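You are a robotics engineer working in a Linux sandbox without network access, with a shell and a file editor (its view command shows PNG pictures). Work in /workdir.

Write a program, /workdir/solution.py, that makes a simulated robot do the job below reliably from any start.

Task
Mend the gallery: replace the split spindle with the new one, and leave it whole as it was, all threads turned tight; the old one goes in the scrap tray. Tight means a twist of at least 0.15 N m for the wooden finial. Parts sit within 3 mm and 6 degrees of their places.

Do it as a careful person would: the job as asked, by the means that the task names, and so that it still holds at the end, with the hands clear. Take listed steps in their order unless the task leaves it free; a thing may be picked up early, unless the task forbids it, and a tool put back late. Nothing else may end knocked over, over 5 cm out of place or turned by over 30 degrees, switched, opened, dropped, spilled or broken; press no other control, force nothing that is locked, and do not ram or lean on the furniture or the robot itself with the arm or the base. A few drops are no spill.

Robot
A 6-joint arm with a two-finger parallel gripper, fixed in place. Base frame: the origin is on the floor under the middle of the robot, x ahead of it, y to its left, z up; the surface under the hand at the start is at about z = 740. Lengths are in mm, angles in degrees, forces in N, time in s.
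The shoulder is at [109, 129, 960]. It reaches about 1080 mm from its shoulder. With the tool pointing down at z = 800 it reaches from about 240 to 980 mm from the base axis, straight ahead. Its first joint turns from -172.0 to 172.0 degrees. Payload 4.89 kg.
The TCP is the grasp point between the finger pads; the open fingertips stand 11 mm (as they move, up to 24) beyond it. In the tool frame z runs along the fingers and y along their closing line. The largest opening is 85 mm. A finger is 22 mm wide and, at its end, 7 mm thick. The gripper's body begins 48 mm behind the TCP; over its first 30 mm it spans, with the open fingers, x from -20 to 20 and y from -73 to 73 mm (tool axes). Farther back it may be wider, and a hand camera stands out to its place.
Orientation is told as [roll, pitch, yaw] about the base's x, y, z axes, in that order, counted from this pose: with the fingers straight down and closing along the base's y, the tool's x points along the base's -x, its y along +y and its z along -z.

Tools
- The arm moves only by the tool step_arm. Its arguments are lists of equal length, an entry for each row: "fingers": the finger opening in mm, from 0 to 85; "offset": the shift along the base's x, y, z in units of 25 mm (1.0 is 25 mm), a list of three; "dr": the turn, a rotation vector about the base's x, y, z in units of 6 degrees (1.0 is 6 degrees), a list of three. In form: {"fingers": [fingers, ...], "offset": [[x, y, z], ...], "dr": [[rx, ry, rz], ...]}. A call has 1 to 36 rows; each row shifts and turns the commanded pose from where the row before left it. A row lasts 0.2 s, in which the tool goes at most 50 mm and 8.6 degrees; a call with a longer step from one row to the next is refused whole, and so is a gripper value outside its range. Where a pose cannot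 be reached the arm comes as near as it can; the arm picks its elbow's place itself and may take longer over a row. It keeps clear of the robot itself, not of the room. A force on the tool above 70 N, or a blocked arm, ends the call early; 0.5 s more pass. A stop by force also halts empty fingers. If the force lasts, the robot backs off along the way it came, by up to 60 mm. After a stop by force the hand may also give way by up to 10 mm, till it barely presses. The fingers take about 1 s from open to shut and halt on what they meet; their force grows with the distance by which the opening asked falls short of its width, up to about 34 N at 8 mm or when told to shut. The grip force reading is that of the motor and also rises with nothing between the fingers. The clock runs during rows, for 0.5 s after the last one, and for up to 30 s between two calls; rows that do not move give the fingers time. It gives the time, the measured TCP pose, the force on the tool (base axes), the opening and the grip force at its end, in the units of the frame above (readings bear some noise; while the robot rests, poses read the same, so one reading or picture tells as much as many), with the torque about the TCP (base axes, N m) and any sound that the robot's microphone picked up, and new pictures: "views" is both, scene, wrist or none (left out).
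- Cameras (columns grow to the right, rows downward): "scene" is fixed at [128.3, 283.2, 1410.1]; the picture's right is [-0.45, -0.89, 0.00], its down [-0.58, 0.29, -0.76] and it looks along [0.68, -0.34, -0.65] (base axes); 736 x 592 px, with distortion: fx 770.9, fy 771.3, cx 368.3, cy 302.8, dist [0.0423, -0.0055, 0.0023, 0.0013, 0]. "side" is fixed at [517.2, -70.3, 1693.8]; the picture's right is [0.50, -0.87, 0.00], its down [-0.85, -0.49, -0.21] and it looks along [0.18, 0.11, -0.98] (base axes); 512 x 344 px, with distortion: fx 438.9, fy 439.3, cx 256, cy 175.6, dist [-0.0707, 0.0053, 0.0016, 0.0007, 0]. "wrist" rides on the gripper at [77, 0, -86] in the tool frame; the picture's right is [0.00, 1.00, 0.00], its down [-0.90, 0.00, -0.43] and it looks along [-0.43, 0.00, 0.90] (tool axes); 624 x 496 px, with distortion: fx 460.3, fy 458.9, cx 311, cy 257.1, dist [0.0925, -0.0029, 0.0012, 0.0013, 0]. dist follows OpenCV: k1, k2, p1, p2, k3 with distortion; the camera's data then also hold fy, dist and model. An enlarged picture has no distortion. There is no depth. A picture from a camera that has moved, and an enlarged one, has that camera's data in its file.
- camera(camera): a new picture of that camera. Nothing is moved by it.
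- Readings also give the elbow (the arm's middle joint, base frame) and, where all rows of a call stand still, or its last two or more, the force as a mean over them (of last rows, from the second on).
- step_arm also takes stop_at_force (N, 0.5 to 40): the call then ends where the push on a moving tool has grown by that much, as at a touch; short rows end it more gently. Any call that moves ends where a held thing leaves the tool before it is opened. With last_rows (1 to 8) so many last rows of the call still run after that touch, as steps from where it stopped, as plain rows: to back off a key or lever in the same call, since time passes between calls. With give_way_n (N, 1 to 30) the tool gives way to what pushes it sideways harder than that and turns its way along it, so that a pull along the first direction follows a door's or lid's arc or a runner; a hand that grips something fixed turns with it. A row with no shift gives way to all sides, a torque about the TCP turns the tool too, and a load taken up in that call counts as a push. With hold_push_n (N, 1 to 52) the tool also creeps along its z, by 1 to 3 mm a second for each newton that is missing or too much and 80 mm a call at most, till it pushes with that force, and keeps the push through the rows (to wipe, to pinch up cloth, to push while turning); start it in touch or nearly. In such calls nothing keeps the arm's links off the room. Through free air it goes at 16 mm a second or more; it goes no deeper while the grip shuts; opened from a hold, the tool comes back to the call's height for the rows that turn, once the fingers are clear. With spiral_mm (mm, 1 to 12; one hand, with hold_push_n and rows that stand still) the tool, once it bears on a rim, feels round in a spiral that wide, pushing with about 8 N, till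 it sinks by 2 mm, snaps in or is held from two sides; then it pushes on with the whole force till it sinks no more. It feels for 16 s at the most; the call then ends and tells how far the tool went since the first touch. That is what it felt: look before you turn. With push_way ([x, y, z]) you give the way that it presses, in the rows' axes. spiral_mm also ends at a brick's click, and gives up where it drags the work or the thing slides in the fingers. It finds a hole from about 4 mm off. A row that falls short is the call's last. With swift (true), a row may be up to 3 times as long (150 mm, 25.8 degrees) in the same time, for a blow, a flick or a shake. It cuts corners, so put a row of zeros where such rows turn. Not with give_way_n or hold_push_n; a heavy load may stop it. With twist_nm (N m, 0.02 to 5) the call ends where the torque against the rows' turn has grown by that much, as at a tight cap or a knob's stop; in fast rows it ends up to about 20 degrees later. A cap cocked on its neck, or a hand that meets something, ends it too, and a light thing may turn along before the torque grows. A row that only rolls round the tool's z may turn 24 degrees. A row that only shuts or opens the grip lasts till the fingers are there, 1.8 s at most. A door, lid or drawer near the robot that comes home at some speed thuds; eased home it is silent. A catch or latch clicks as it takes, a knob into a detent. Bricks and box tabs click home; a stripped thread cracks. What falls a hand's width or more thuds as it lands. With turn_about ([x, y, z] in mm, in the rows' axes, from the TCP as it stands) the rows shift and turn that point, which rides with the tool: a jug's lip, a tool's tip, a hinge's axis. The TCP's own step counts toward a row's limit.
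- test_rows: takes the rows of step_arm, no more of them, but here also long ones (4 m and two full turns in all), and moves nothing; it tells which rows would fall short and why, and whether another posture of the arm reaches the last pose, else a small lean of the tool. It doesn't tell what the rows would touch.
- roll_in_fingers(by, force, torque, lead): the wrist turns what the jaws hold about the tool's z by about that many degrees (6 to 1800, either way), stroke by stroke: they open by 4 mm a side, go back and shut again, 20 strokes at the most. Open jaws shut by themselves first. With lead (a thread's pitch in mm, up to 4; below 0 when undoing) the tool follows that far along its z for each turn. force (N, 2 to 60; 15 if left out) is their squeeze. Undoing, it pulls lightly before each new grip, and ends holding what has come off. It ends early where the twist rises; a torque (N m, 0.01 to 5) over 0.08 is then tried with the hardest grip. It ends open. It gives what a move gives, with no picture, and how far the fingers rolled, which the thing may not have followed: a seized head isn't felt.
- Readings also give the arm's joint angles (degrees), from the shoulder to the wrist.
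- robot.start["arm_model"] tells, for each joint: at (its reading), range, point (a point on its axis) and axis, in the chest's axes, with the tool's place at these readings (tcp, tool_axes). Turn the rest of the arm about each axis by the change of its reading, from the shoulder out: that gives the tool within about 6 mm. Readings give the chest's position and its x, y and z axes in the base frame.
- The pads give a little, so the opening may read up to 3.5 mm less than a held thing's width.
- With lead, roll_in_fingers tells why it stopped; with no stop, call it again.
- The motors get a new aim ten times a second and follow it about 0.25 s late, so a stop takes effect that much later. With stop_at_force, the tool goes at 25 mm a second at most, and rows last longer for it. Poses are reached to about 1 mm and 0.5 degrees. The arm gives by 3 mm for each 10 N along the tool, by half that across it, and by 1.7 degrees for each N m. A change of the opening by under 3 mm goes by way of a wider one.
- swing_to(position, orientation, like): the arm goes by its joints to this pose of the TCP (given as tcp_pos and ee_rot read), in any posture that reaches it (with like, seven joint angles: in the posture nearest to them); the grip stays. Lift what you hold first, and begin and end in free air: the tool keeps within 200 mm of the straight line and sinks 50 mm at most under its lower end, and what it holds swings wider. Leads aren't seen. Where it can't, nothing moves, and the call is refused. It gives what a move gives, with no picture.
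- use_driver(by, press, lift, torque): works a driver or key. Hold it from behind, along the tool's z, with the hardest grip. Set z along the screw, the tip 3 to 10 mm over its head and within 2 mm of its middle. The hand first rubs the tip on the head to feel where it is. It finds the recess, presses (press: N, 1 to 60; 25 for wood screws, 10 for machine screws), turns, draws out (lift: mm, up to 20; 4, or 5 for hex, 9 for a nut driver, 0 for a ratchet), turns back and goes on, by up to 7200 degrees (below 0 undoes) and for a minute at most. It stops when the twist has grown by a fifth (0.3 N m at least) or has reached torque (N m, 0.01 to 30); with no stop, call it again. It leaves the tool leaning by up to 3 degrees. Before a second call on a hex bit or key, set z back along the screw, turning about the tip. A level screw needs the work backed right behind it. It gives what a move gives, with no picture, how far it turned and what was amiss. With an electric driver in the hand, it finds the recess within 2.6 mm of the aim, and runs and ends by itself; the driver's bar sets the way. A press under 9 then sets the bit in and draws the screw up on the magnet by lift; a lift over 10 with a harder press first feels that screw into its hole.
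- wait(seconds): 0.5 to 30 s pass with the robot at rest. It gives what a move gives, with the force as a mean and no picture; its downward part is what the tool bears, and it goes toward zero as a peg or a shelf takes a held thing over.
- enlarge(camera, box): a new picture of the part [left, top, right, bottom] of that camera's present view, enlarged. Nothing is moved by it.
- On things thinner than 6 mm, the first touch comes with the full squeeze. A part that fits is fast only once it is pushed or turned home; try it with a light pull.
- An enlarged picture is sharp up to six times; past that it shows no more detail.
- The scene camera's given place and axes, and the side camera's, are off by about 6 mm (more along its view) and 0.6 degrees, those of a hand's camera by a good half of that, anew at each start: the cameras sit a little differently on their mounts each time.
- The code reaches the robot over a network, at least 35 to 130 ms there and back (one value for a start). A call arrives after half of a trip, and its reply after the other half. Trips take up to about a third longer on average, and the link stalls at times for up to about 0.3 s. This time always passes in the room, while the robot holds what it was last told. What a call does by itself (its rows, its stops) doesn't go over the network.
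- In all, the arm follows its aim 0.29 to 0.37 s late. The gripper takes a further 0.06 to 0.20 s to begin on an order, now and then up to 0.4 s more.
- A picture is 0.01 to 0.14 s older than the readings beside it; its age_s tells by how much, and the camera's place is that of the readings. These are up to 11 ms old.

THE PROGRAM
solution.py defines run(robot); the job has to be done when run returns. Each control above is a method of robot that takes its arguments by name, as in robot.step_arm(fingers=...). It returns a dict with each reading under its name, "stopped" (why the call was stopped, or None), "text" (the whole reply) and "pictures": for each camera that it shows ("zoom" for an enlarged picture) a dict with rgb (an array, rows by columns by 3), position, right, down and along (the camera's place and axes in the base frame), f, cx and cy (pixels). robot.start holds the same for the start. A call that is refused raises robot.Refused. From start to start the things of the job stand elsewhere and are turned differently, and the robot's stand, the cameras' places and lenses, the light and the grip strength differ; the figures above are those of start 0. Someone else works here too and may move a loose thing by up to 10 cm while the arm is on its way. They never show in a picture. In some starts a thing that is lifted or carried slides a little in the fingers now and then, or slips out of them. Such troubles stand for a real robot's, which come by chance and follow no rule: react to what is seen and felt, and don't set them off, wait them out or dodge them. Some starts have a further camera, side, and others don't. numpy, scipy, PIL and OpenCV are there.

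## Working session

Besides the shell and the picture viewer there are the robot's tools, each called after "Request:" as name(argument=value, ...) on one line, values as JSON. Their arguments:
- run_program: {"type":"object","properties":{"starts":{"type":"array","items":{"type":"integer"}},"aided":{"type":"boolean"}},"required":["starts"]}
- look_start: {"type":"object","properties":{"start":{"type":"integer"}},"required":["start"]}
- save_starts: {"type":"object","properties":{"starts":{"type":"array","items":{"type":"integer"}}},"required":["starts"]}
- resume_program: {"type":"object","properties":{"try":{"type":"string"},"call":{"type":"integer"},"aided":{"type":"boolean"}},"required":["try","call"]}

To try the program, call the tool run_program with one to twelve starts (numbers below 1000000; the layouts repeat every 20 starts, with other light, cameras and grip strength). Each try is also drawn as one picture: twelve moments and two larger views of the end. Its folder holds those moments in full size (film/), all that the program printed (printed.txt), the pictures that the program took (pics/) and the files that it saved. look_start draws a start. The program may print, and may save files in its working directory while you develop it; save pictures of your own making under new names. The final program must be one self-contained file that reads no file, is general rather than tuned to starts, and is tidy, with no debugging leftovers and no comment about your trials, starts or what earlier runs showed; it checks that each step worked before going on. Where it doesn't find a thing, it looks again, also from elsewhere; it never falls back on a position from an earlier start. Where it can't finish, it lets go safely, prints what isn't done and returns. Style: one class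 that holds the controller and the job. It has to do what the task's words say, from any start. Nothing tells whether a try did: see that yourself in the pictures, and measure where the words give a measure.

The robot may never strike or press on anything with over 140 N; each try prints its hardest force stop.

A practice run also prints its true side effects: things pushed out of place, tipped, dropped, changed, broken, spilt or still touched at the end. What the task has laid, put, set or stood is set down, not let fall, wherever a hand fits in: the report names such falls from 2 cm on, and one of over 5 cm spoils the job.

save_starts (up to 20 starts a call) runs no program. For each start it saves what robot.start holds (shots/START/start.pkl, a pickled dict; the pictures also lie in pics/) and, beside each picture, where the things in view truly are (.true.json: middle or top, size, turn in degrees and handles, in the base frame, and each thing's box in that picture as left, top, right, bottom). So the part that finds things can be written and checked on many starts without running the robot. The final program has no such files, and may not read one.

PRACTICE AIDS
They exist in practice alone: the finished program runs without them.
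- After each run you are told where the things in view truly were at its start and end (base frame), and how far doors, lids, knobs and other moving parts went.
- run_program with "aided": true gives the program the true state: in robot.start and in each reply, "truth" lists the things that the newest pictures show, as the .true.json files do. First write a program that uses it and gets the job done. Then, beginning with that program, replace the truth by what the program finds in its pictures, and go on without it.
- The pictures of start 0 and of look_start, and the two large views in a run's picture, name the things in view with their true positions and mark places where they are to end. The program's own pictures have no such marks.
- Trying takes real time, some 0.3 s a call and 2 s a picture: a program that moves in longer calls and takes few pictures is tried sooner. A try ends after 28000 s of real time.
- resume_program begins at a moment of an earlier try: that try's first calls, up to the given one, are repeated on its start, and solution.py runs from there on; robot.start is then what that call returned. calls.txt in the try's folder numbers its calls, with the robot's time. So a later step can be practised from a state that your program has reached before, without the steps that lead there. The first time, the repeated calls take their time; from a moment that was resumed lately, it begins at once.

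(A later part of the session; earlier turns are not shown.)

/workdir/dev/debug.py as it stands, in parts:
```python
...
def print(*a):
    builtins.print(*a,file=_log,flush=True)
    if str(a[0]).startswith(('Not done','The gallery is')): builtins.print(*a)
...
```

Request:
run_program(starts=[1030,1031,1032,1033,1034,1035,1036,1037,1038,1039])

```text
start 1030: the program ran to its end; ended at 805 s after 492 calls; force stops 0; side effects: none; picture: runs/061_start1030/film.png
truly, at the start (base frame, mm): spindle middle [655.0, -248.0, 803.0], turned -90.0 degrees; spindle middle [535.0, -160.0, 794.0], turned -90.0 degrees; spindle middle [655.0, -320.0, 803.0], turned -90.0 degrees; spindle middle [655.0, -356.0, 803.0], turned -90.0 degrees; spindle middle [655.0, -392.0, 803.0], turned -90.0 degrees; gallery hand rail middle [655.0, -320.0, 848.0], turned -90.0 degrees; wooden finial middle [655.0, -210.0, 875.0], turned -90.0 degrees; wooden finial middle [655.0, -430.0, 875.0], turned -90.0 degrees; split spindle middle [655.0, -284.0, 803.0], turned -90.0 degrees; scrap tray top [585.0, -560.0, 744.0], turned -90.0 degrees; scrap tray middle [585.0, -560.0, 753.0], turned -90.0 degrees
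truly, at the end (base frame, mm): spindle middle [655.0, -248.0, 803.0], turned -90.0 degrees; spindle middle [655.0, -284.0, 803.0], turned -90.0 degrees; spindle middle [655.0, -320.0, 803.0], turned -90.0 degrees; spindle middle [655.0, -356.0, 803.0], turned -90.0 degrees; spindle middle [655.0, -392.0, 803.0], turned -90.0 degrees; gallery hand rail middle [655.0, -320.0, 848.0], turned -90.0 degrees; wooden finial middle [655.0, -210.0, 875.0], turned 64.0 degrees; wooden finial middle [655.0, -430.0, 875.0], turned 55.0 degrees; split spindle middle [583.0, -557.0, 751.0], turned -87.0 degrees; scrap tray top [586.0, -560.0, 744.0], turned -90.0 degrees; scrap tray middle [586.0, -560.0, 753.0], turned -90.0 degrees; gallery leaflet middle [873.0, -404.0, 873.0], turned -105.0 degrees
The gallery is mended.

start 1031: the program ran to its end; ended at 828 s after 490 calls; force stops 0; side effects: none; picture: runs/061_start1031/film.png
truly, at the start (base frame, mm): spindle middle [248.0, 555.0, 803.0], turned 0.0 degrees; spindle middle [160.0, 435.0, 794.0], turned 0.0 degrees; spindle middle [320.0, 555.0, 803.0], turned 0.0 degrees; spindle middle [356.0, 555.0, 803.0], turned 0.0 degrees; spindle middle [392.0, 555.0, 803.0], turned 0.0 degrees; gallery hand rail middle [320.0, 555.0, 848.0], turned 0.0 degrees; wooden finial middle [210.0, 555.0, 875.0], turned 0.0 degrees; wooden finial middle [430.0, 555.0, 875.0], turned 0.0 degrees; split spindle middle [284.0, 555.0, 803.0], turned 0.0 degrees; scrap tray top [560.0, 485.0, 744.0], turned 0.0 degrees
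truly, at the end (base frame, mm): spindle middle [248.0, 555.0, 803.0], turned 0.0 degrees; spindle middle [284.0, 555.0, 803.0], turned 4.0 degrees; spindle middle [320.0, 555.0, 803.0], turned 0.0 degrees; spindle middle [356.0, 555.0, 803.0], turned 0.0 degrees; spindle middle [392.0, 555.0, 803.0], turned 0.0 degrees; gallery hand rail middle [320.0, 555.0, 848.0], turned 0.0 degrees; wooden finial middle [210.0, 555.0, 875.0], turned 157.0 degrees; wooden finial middle [430.0, 555.0, 875.0], turned 143.0 degrees; split spindle middle [561.0, 482.0, 751.0], turned 147.0 degrees; scrap tray top [560.0, 485.0, 744.0], turned 0.0 degrees; scrap tray middle [560.0, 485.0, 753.0], turned 0.0 degrees
The gallery is mended.

start 1032: the program ran to its end; ended at 810 s after 495 calls; force stops 0; side effects: none; picture: runs/061_start1032/film.png
truly, at the start (base frame, mm): spindle middle [505.0, -348.0, 803.0], turned -90.0 degrees; spindle middle [385.0, -260.0, 794.0], turned -90.0 degrees; spindle middle [505.0, -420.0, 803.0], turned -90.0 degrees; spindle middle [505.0, -456.0, 803.0], turned -90.0 degrees; spindle middle [505.0, -492.0, 803.0], turned -90.0 degrees; gallery hand rail middle [505.0, -420.0, 848.0], turned -90.0 degrees; wooden finial middle [505.0, -310.0, 875.0], turned -90.0 degrees; wooden finial middle [505.0, -530.0, 875.0], turned -90.0 degrees; split spindle middle [505.0, -384.0, 803.0], turned -90.0 degrees; scrap tray top [393.0, -477.0, 744.0], turned -14.0 degrees; scrap tray middle [393.0, -477.0, 753.0], turned -14.0 degrees
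truly, at the end (base frame, mm): spindle middle [505.0, -348.0, 803.0], turned -90.0 degrees; spindle middle [505.0, -384.0, 803.0], turned -87.0 degrees; spindle middle [505.0, -420.0, 803.0], turned -90.0 degrees; spindle middle [505.0, -456.0, 803.0], turned -90.0 degrees; spindle middle [505.0, -492.0, 803.0], turned -90.0 degrees; gallery hand rail middle [505.0, -419.0, 848.0], turned -90.0 degrees; wooden finial middle [505.0, -310.0, 875.0], turned 65.0 degrees; wooden finial middle [505.0, -530.0, 875.0], turned 62.0 degrees; split spindle middle [389.0, -478.0, 751.0], turned -12.0 degrees; scrap tray top [393.0, -477.0, 744.0], turned -14.0 degrees; scrap tray middle [393.0, -477.0, 753.0], turned -14.0 degrees; gallery leaflet middle [726.0, -543.0, 873.0], turned -94.0 degrees
The gallery is mended.

start 1033: the program ran to its end; ended at 861 s after 489 calls; force stops 0; side effects: none; picture: runs/061_start1033/film.png
truly, at the start (base frame, mm): spindle middle [298.0, 655.0, 803.0], turned 0.0 degrees; spindle middle [210.0, 535.0, 794.0], turned 0.0 degrees; spindle middle [370.0, 655.0, 803.0], turned 0.0 degrees; spindle middle [406.0, 655.0, 803.0], turned 0.0 degrees; spindle middle [442.0, 655.0, 803.0], turned 0.0 degrees; gallery hand rail middle [370.0, 655.0, 848.0], turned 0.0 degrees; wooden finial middle [260.0, 655.0, 875.0], turned 0.0 degrees; wooden finial middle [480.0, 655.0, 875.0], turned 0.0 degrees; split spindle middle [334.0, 655.0, 803.0], turned 0.0 degrees; scrap tray top [610.0, 585.0, 744.0], turned 0.0 degrees
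truly, at the end (base frame, mm): spindle middle [298.0, 655.0, 803.0], turned 0.0 degrees; spindle middle [334.0, 655.0, 803.0], turned 0.0 degrees; spindle middle [370.0, 655.0, 803.0], turned 0.0 degrees; spindle middle [406.0, 655.0, 803.0], turned 0.0 degrees; spindle middle [442.0, 655.0, 803.0], turned 0.0 degrees; gallery hand rail middle [370.0, 656.0, 848.0], turned 0.0 degrees; wooden finial middle [260.0, 655.0, 875.0], turned 156.0 degrees; wooden finial middle [480.0, 655.0, 875.0], turned 131.0 degrees; split spindle middle [610.0, 582.0, 751.0], turned 172.0 degrees; scrap tray top [610.0, 586.0, 744.0], turned 0.0 degrees; scrap tray middle [610.0, 586.0, 753.0], turned 0.0 degrees
The gallery is mended.

start 1034: the program ran to its end; ended at 813 s after 485 calls; force stops 0; side effects: none; picture: runs/061_start1034/film.png
truly, at the start (base frame, mm): spindle middle [709.0, 217.0, 803.0], turned -45.0 degrees; spindle middle [562.0, 194.0, 794.0], turned -45.0 degrees; spindle middle [760.0, 166.0, 803.0], turned -45.0 degrees; spindle middle [786.0, 141.0, 803.0], turned -45.0 degrees; spindle middle [811.0, 115.0, 803.0], turned -45.0 degrees; gallery hand rail middle [760.0, 166.0, 848.0], turned -45.0 degrees; wooden finial middle [682.0, 244.0, 875.0], turned -45.0 degrees; wooden finial middle [838.0, 88.0, 875.0], turned -45.0 degrees; split spindle middle [735.0, 192.0, 803.0], turned -45.0 degrees; scrap tray top [880.0, -53.0, 744.0], turned -45.0 degrees
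truly, at the end (base frame, mm): spindle middle [709.0, 217.0, 803.0], turned -45.0 degrees; spindle middle [735.0, 191.0, 803.0], turned -45.0 degrees; spindle middle [760.0, 166.0, 803.0], turned -45.0 degrees; spindle middle [786.0, 141.0, 803.0], turned -45.0 degrees; spindle middle [811.0, 115.0, 803.0], turned -45.0 degrees; gallery hand rail middle [761.0, 166.0, 848.0], turned -45.0 degrees; wooden finial middle [682.0, 244.0, 875.0], turned 169.0 degrees; wooden finial middle [838.0, 88.0, 875.0], turned 109.0 degrees; split spindle middle [880.0, -55.0, 751.0], turned 133.0 degrees; scrap tray top [881.0, -53.0, 744.0], turned -45.0 degrees; scrap tray middle [881.0, -53.0, 753.0], turned -45.0 degrees
The gallery is mended.

start 1035: the program ran to its end; ended at 816 s after 483 calls; force stops 0; side effects: none; picture: runs/061_start1035/film.png
truly, at the start (base frame, mm): spindle middle [359.0, -639.0, 803.0], turned -135.0 degrees; spindle middle [336.0, -491.0, 794.0], turned -135.0 degrees; spindle middle [308.0, -689.0, 803.0], turned -135.0 degrees; spindle middle [282.0, -715.0, 803.0], turned -135.0 degrees; spindle middle [257.0, -740.0, 803.0], turned -135.0 degrees; gallery hand rail middle [308.0, -689.0, 848.0], turned -135.0 degrees; wooden finial middle [385.0, -612.0, 875.0], turned -135.0 degrees; wooden finial middle [230.0, -767.0, 875.0], turned -135.0 degrees; split spindle middle [333.0, -664.0, 803.0], turned -135.0 degrees; scrap tray top [88.0, -810.0, 744.0], turned -135.0 degrees
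truly, at the end (base frame, mm): spindle middle [358.0, -638.0, 803.0], turned -135.0 degrees; spindle middle [333.0, -664.0, 803.0], turned -135.0 degrees; spindle middle [308.0, -689.0, 803.0], turned -135.0 degrees; spindle middle [282.0, -715.0, 803.0], turned -135.0 degrees; spindle middle [257.0, -740.0, 803.0], turned -135.0 degrees; gallery hand rail middle [307.0, -689.0, 848.0], turned -135.0 degrees; wooden finial middle [385.0, -612.0, 875.0], turned 19.0 degrees; wooden finial middle [230.0, -767.0, 875.0], turned 15.0 degrees; split spindle middle [90.0, -810.0, 751.0], turned -128.0 degrees; scrap tray top [88.0, -810.0, 744.0], turned -135.0 degrees; scrap tray middle [88.0, -810.0, 753.0], turned -135.0 degrees; gallery leaflet middle [430.0, -865.0, 873.0], turned -123.0 degrees
The gallery is mended.

start 1036: the program ran to its end; ended at 801 s after 521 calls; force stops 0; side effects: none; picture: runs/061_start1036/film.png
truly, at the start (base frame, mm): spindle middle [605.0, -198.0, 803.0], turned -90.0 degrees; spindle middle [485.0, -110.0, 794.0], turned -90.0 degrees; spindle middle [605.0, -270.0, 803.0], turned -90.0 degrees; spindle middle [605.0, -306.0, 803.0], turned -90.0 degrees; spindle middle [605.0, -342.0, 803.0], turned -90.0 degrees; gallery hand rail middle [605.0, -270.0, 848.0], turned -90.0 degrees; wooden finial middle [605.0, -160.0, 875.0], turned -90.0 degrees; wooden finial middle [605.0, -380.0, 875.0], turned -90.0 degrees; split spindle middle [605.0, -234.0, 803.0], turned -90.0 degrees; scrap tray top [509.0, -409.0, 744.0], turned 3.0 degrees; scrap tray middle [509.0, -409.0, 753.0], turned 3.0 degrees; gallery leaflet middle [838.0, -395.0, 873.0], turned -97.0 degrees
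truly, at the end (base frame, mm): spindle middle [605.0, -198.0, 803.0], turned -90.0 degrees; spindle middle [605.0, -234.0, 803.0], turned -90.0 degrees; spindle middle [605.0, -270.0, 803.0], turned -90.0 degrees; spindle middle [605.0, -306.0, 803.0], turned -90.0 degrees; spindle middle [605.0, -342.0, 803.0], turned -90.0 degrees; gallery hand rail middle [605.0, -270.0, 848.0], turned -90.0 degrees; wooden finial middle [605.0, -160.0, 875.0], turned 54.0 degrees; wooden finial middle [605.0, -380.0, 875.0], turned 17.0 degrees; split spindle middle [504.0, -407.0, 751.0], turned 3.0 degrees; scrap tray top [509.0, -409.0, 744.0], turned 3.0 degrees; scrap tray middle [509.0, -409.0, 753.0], turned 3.0 degrees; gallery leaflet middle [838.0, -395.0, 873.0], turned -97.0 degrees
Trying to put the hand rail back: the hand rail has been moved
The gallery is mended.

start 1037: the program ran to its end; ended at 780 s after 497 calls; force stops 0; side effects: none; picture: runs/061_start1037/film.png
truly, at the start (base frame, mm): spindle middle [248.0, 605.0, 803.0], turned 0.0 degrees; spindle middle [160.0, 485.0, 794.0], turned 0.0 degrees; spindle middle [320.0, 605.0, 803.0], turned 0.0 degrees; spindle middle [356.0, 605.0, 803.0], turned 0.0 degrees; spindle middle [392.0, 605.0, 803.0], turned 0.0 degrees; gallery hand rail middle [320.0, 605.0, 848.0], turned 0.0 degrees; wooden finial middle [210.0, 605.0, 875.0], turned 0.0 degrees; wooden finial middle [430.0, 605.0, 875.0], turned 0.0 degrees; split spindle middle [284.0, 605.0, 803.0], turned 0.0 degrees; scrap tray top [288.0, 448.0, 744.0], turned -83.0 degrees; scrap tray middle [288.0, 448.0, 753.0], turned -83.0 degrees
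truly, at the end (base frame, mm): spindle middle [248.0, 605.0, 803.0], turned 0.0 degrees; spindle middle [284.0, 605.0, 803.0], turned 0.0 degrees; spindle middle [320.0, 605.0, 803.0], turned 0.0 degrees; spindle middle [356.0, 605.0, 803.0], turned 0.0 degrees; spindle middle [392.0, 605.0, 803.0], turned 0.0 degrees; gallery hand rail middle [320.0, 605.0, 848.0], turned 0.0 degrees; wooden finial middle [210.0, 605.0, 875.0], turned 157.0 degrees; wooden finial middle [430.0, 605.0, 875.0], turned 62.0 degrees; split spindle middle [287.0, 451.0, 751.0], turned -84.0 degrees; scrap tray top [288.0, 448.0, 744.0], turned -83.0 degrees; scrap tray middle [288.0, 448.0, 753.0], turned -83.0 degrees
The gallery is mended.

start 1038: the program ran to its end; ended at 791 s after 485 calls; force stops 0; side effects: none; picture: runs/061_start1038/film.png
truly, at the start (base frame, mm): spindle middle [298.0, 655.0, 803.0], turned 0.0 degrees; spindle middle [210.0, 535.0, 794.0], turned 0.0 degrees; spindle middle [370.0, 655.0, 803.0], turned 0.0 degrees; spindle middle [406.0, 655.0, 803.0], turned 0.0 degrees; spindle middle [442.0, 655.0, 803.0], turned 0.0 degrees; gallery hand rail middle [370.0, 655.0, 848.0], turned 0.0 degrees; wooden finial middle [260.0, 655.0, 875.0], turned 0.0 degrees; wooden finial middle [480.0, 655.0, 875.0], turned 0.0 degrees; split spindle middle [334.0, 655.0, 803.0], turned 0.0 degrees; scrap tray top [610.0, 585.0, 744.0], turned 0.0 degrees; steel parts dish middle [895.0, 0.0, 781.0], turned 180.0 degrees
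truly, at the end (base frame, mm): spindle middle [298.0, 655.0, 803.0], turned 0.0 degrees; spindle middle [334.0, 655.0, 803.0], turned 0.0 degrees; spindle middle [370.0, 655.0, 803.0], turned 0.0 degrees; spindle middle [406.0, 655.0, 803.0], turned 0.0 degrees; spindle middle [442.0, 655.0, 803.0], turned 0.0 degrees; gallery hand rail middle [371.0, 655.0, 848.0], turned 0.0 degrees; wooden finial middle [260.0, 655.0, 875.0], turned 158.0 degrees; wooden finial middle [480.0, 655.0, 875.0], turned 147.0 degrees; split spindle middle [611.0, 583.0, 751.0], turned 175.0 degrees; scrap tray top [610.0, 585.0, 744.0], turned 0.0 degrees; scrap tray middle [610.0, 585.0, 753.0], turned 0.0 degrees; gallery leaflet middle [449.0, 878.0, 873.0], turned -12.0 degrees
The gallery is mended.

start 1039: the program ran to its end; ended at 824 s after 524 calls; force stops 0; side effects: none; picture: runs/061_start1039/film.png
truly, at the start (base frame, mm): spindle middle [398.0, 605.0, 803.0], turned 0.0 degrees; spindle middle [310.0, 485.0, 794.0], turned 0.0 degrees; spindle middle [470.0, 605.0, 803.0], turned 0.0 degrees; spindle middle [506.0, 605.0, 803.0], turned 0.0 degrees; spindle middle [542.0, 605.0, 803.0], turned 0.0 degrees; gallery hand rail middle [470.0, 605.0, 848.0], turned 0.0 degrees; wooden finial middle [360.0, 605.0, 875.0], turned 0.0 degrees; wooden finial middle [580.0, 605.0, 875.0], turned 0.0 degrees; split spindle middle [434.0, 605.0, 803.0], turned 0.0 degrees; scrap tray top [710.0, 535.0, 744.0], turned 0.0 degrees
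truly, at the end (base frame, mm): spindle middle [398.0, 605.0, 803.0], turned 0.0 degrees; spindle middle [434.0, 605.0, 803.0], turned 2.0 degrees; spindle middle [470.0, 605.0, 803.0], turned 0.0 degrees; spindle middle [506.0, 605.0, 803.0], turned 0.0 degrees; spindle middle [542.0, 605.0, 803.0], turned 0.0 degrees; gallery hand rail middle [471.0, 605.0, 848.0], turned 0.0 degrees; wooden finial middle [360.0, 605.0, 875.0], turned 154.0 degrees; wooden finial middle [580.0, 605.0, 875.0], turned 153.0 degrees; split spindle middle [710.0, 532.0, 751.0], turned 167.0 degrees; scrap tray top [710.0, 535.0, 744.0], turned 0.0 degrees; scrap tray middle [710.0, 535.0, 753.0], turned 0.0 degrees; gallery leaflet middle [516.0, 845.0, 873.0], turned 11.0 degrees
The gallery is mended.
```

```bash
cd /workdir; for d in runs/060* runs/061*; do echo "$(basename $d): $(tr '\n' '|' < $d/printed.txt | cut -c1-400)"; done; cmp solution.py final.py && cmp solution.py runs/061_start1039/solution.py && echo same
```

```text
060_start1020: The gallery is mended.|
060_start1021: The gallery is mended.|
060_start1022: The gallery is mended.|
060_start1023: The gallery is mended.|
060_start1024: The gallery is mended.|
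060_start1025: The gallery is mended.|
060_start1026: The gallery is mended.|
060_start1027: The gallery is mended.|
060_start1028: The gallery is mended.|
060_start1029: The gallery is mended.|
061_start1030: The gallery is mended.|
061_start1031: The gallery is mended.|
061_start1032: The gallery is mended.|
061_start1033: The gallery is mended.|
061_start1034: The gallery is mended.|
061_start1035: The gallery is mended.|
061_start1036: Trying to put the hand rail back: the hand rail has been moved|The gallery is mended.|
061_start1037: The gallery is mended.|
061_start1038: The gallery is mended.|
061_start1039: The gallery is mended.|
same
```

```bash
cd /workdir; cmp solution.py final.py && cmp solution.py runs/060_start1020/solution.py && cmp solution.py runs/061_start1039/solution.py && echo "solution.py is the version that ran"; python -m py_compile solution.py && echo compiles; grep -n '#' solution.py | cut -c1-130; python - <<'EOF'
import glob, cv2, numpy as np
ims=[]
for d in sorted(glob.glob('/workdir/runs/06[01]_start*')):
    f=sorted(glob.glob(d+'/pics/*_wrist.png'))[-1]
    im=cv2.resize(cv2.imread(f),(390,310),interpolation=cv2.INTER_AREA)
    cv2.putText(im,d[-4:],(6,22),0,0.7,(0,255,255),2); ims.append(im)
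cv2.imwrite('/workdir/ends_1020_1039.png',np.vstack([np.hstack(ims[k:k+5]) for k in range(0,20,5)]))
print(len(ims))
EOF
```

```text
solution.py is the version that ran
compiles
28:# ---------------------------------------------------------------- geometry
100:# --------------------------------------------------------------- the parts
133:# width: what the fingers read on it; falls: the pitch and roll in which it may come to rest;
134:# rests: those in which it is set down, the most useful first.
234:# ----------------------------------------------------------------- the arm
236:# The hand's frame is the pose that the readings give: z up the fingers, y along their closing line.
241:# Poses of the hand in the gallery's frame from which the wrist camera is calibrated.
244:# Offsets of the hand for the views in which a loose part is measured.
329:# ------------------------------------------------------------------ vision
672:# ----------------------------------------------------------------- the job
692:    # ---- moving
803:    # ---- keeping clear
871:    # ---- looking
916:    # ---- finding things
1111:    # ---- taking and setting down
1357:    # ---- the threads
1464:    # ---- the steps
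1564:    # ---- the whole
20
```

View /workdir/ends_1020_1039.png

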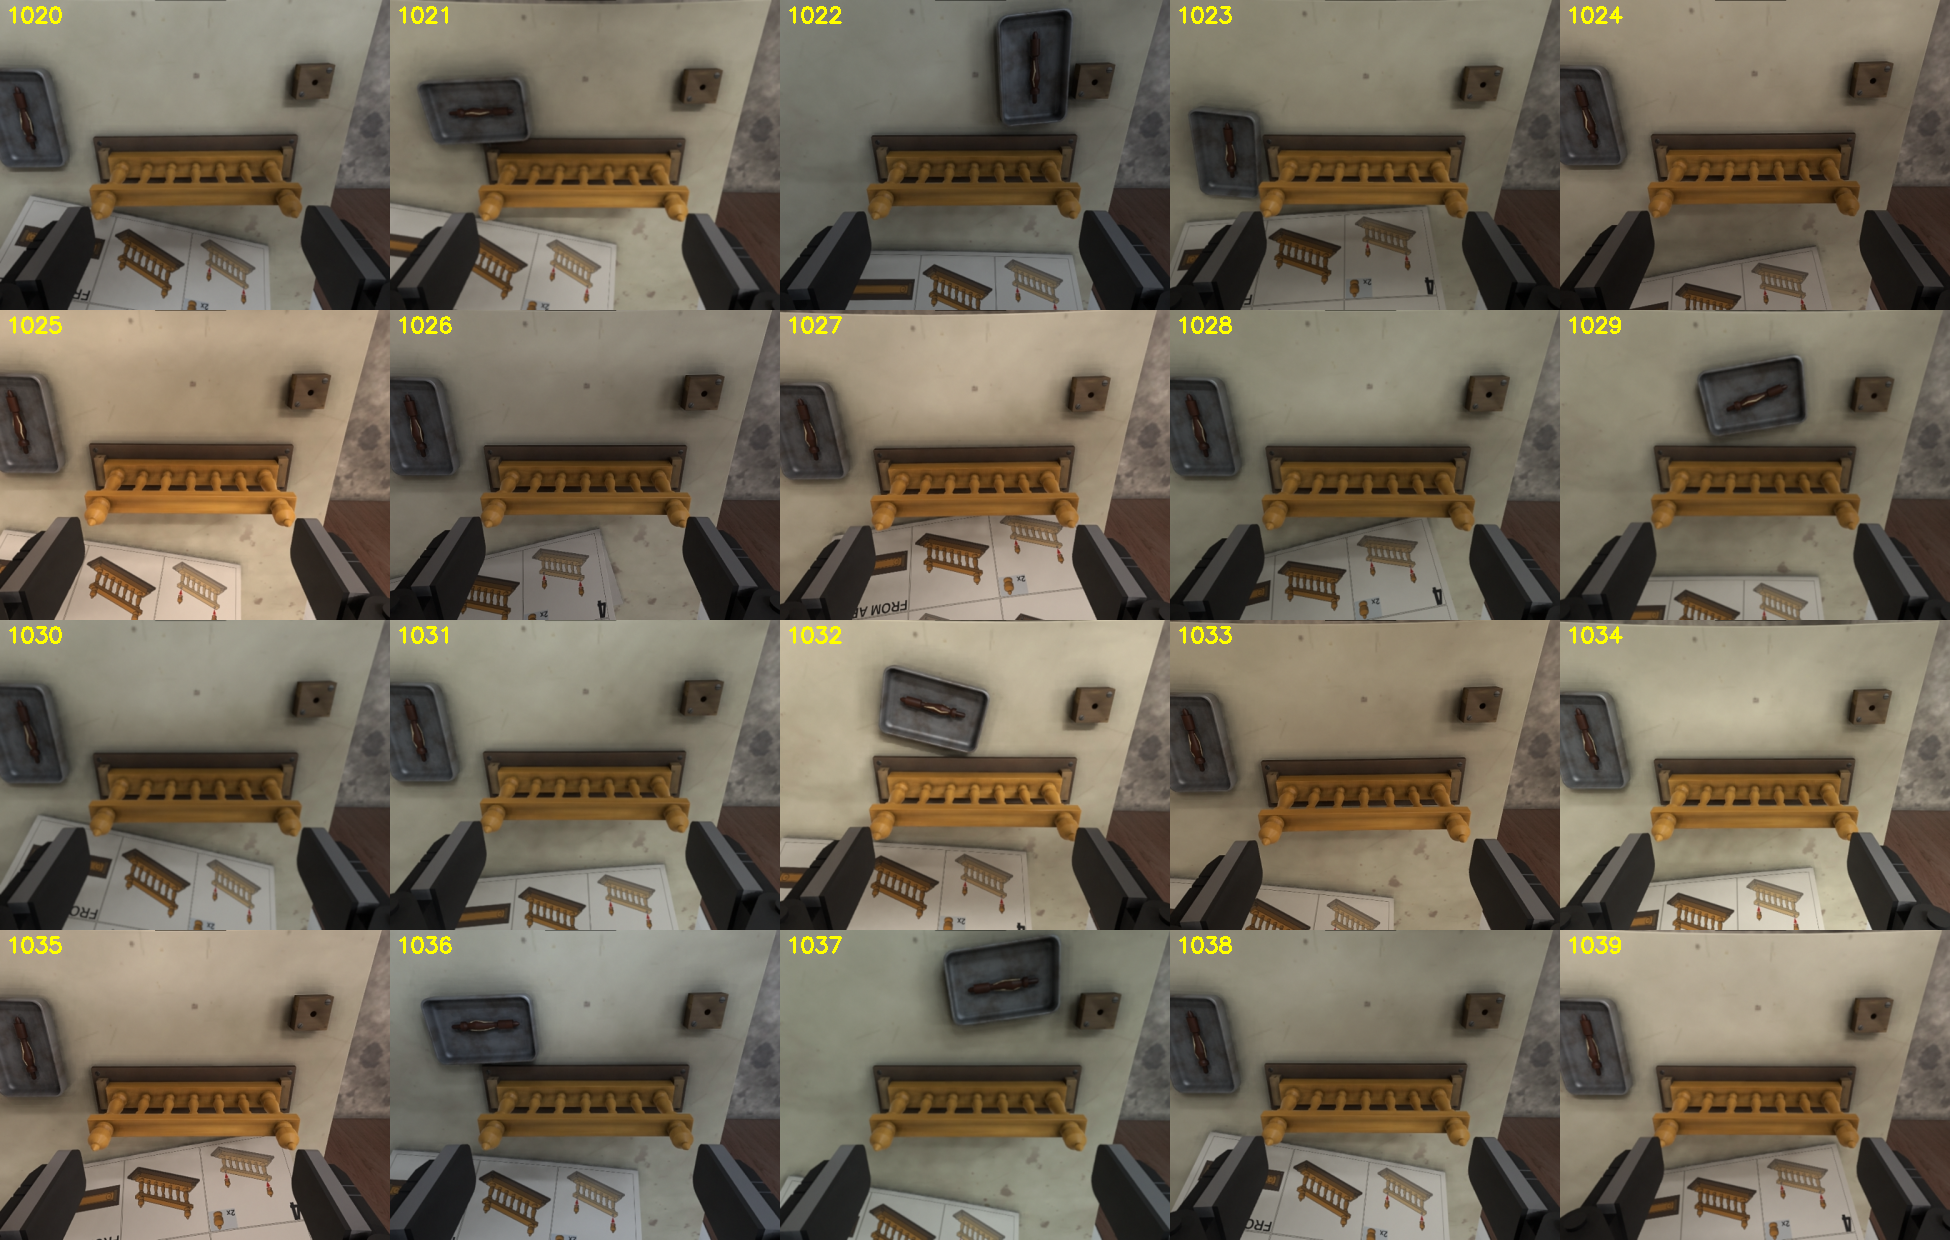

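View /workdir/runs/061_start1036/film.png

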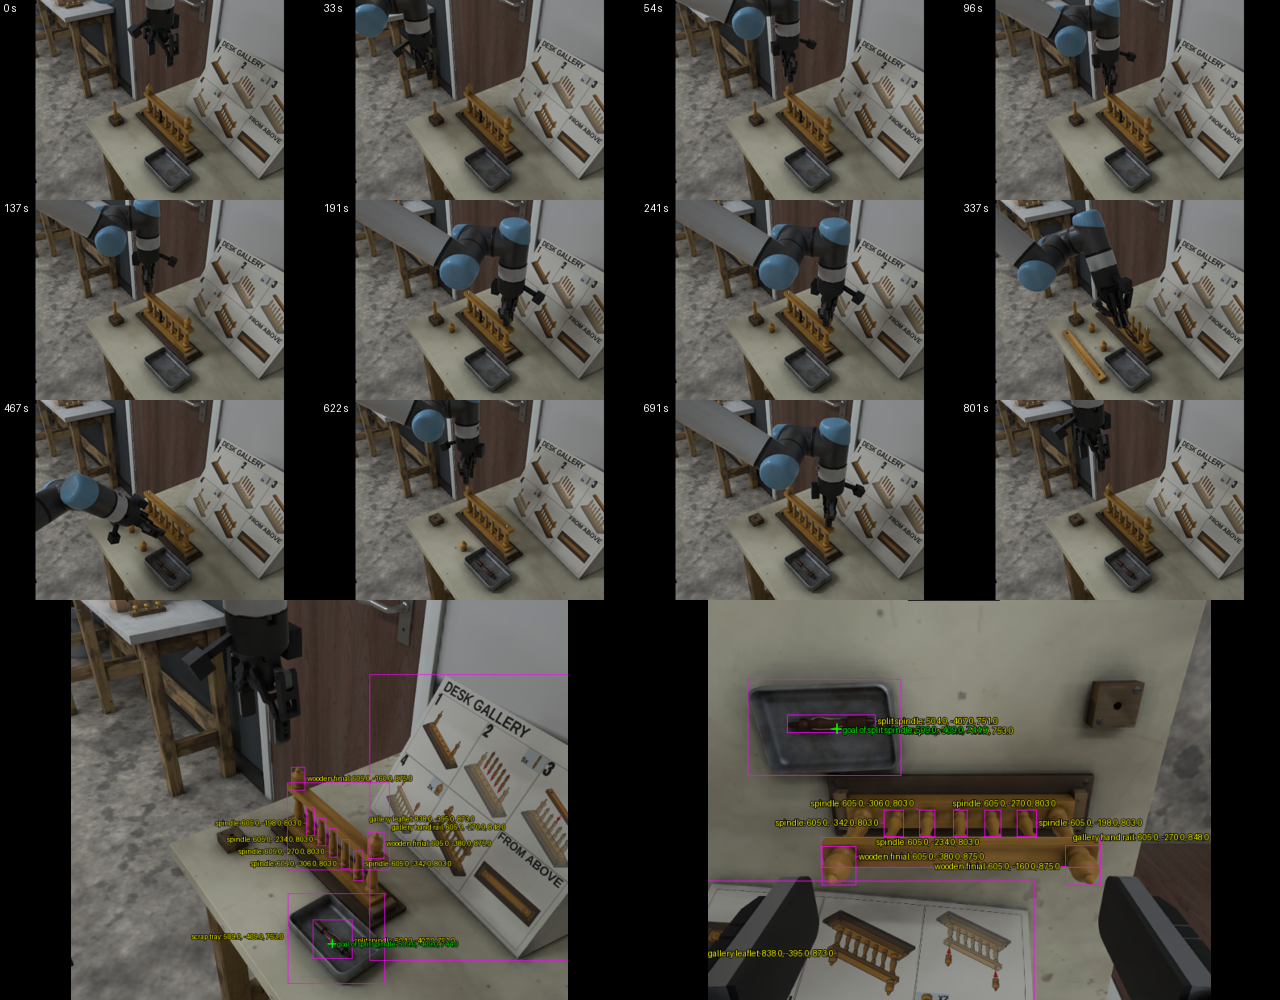

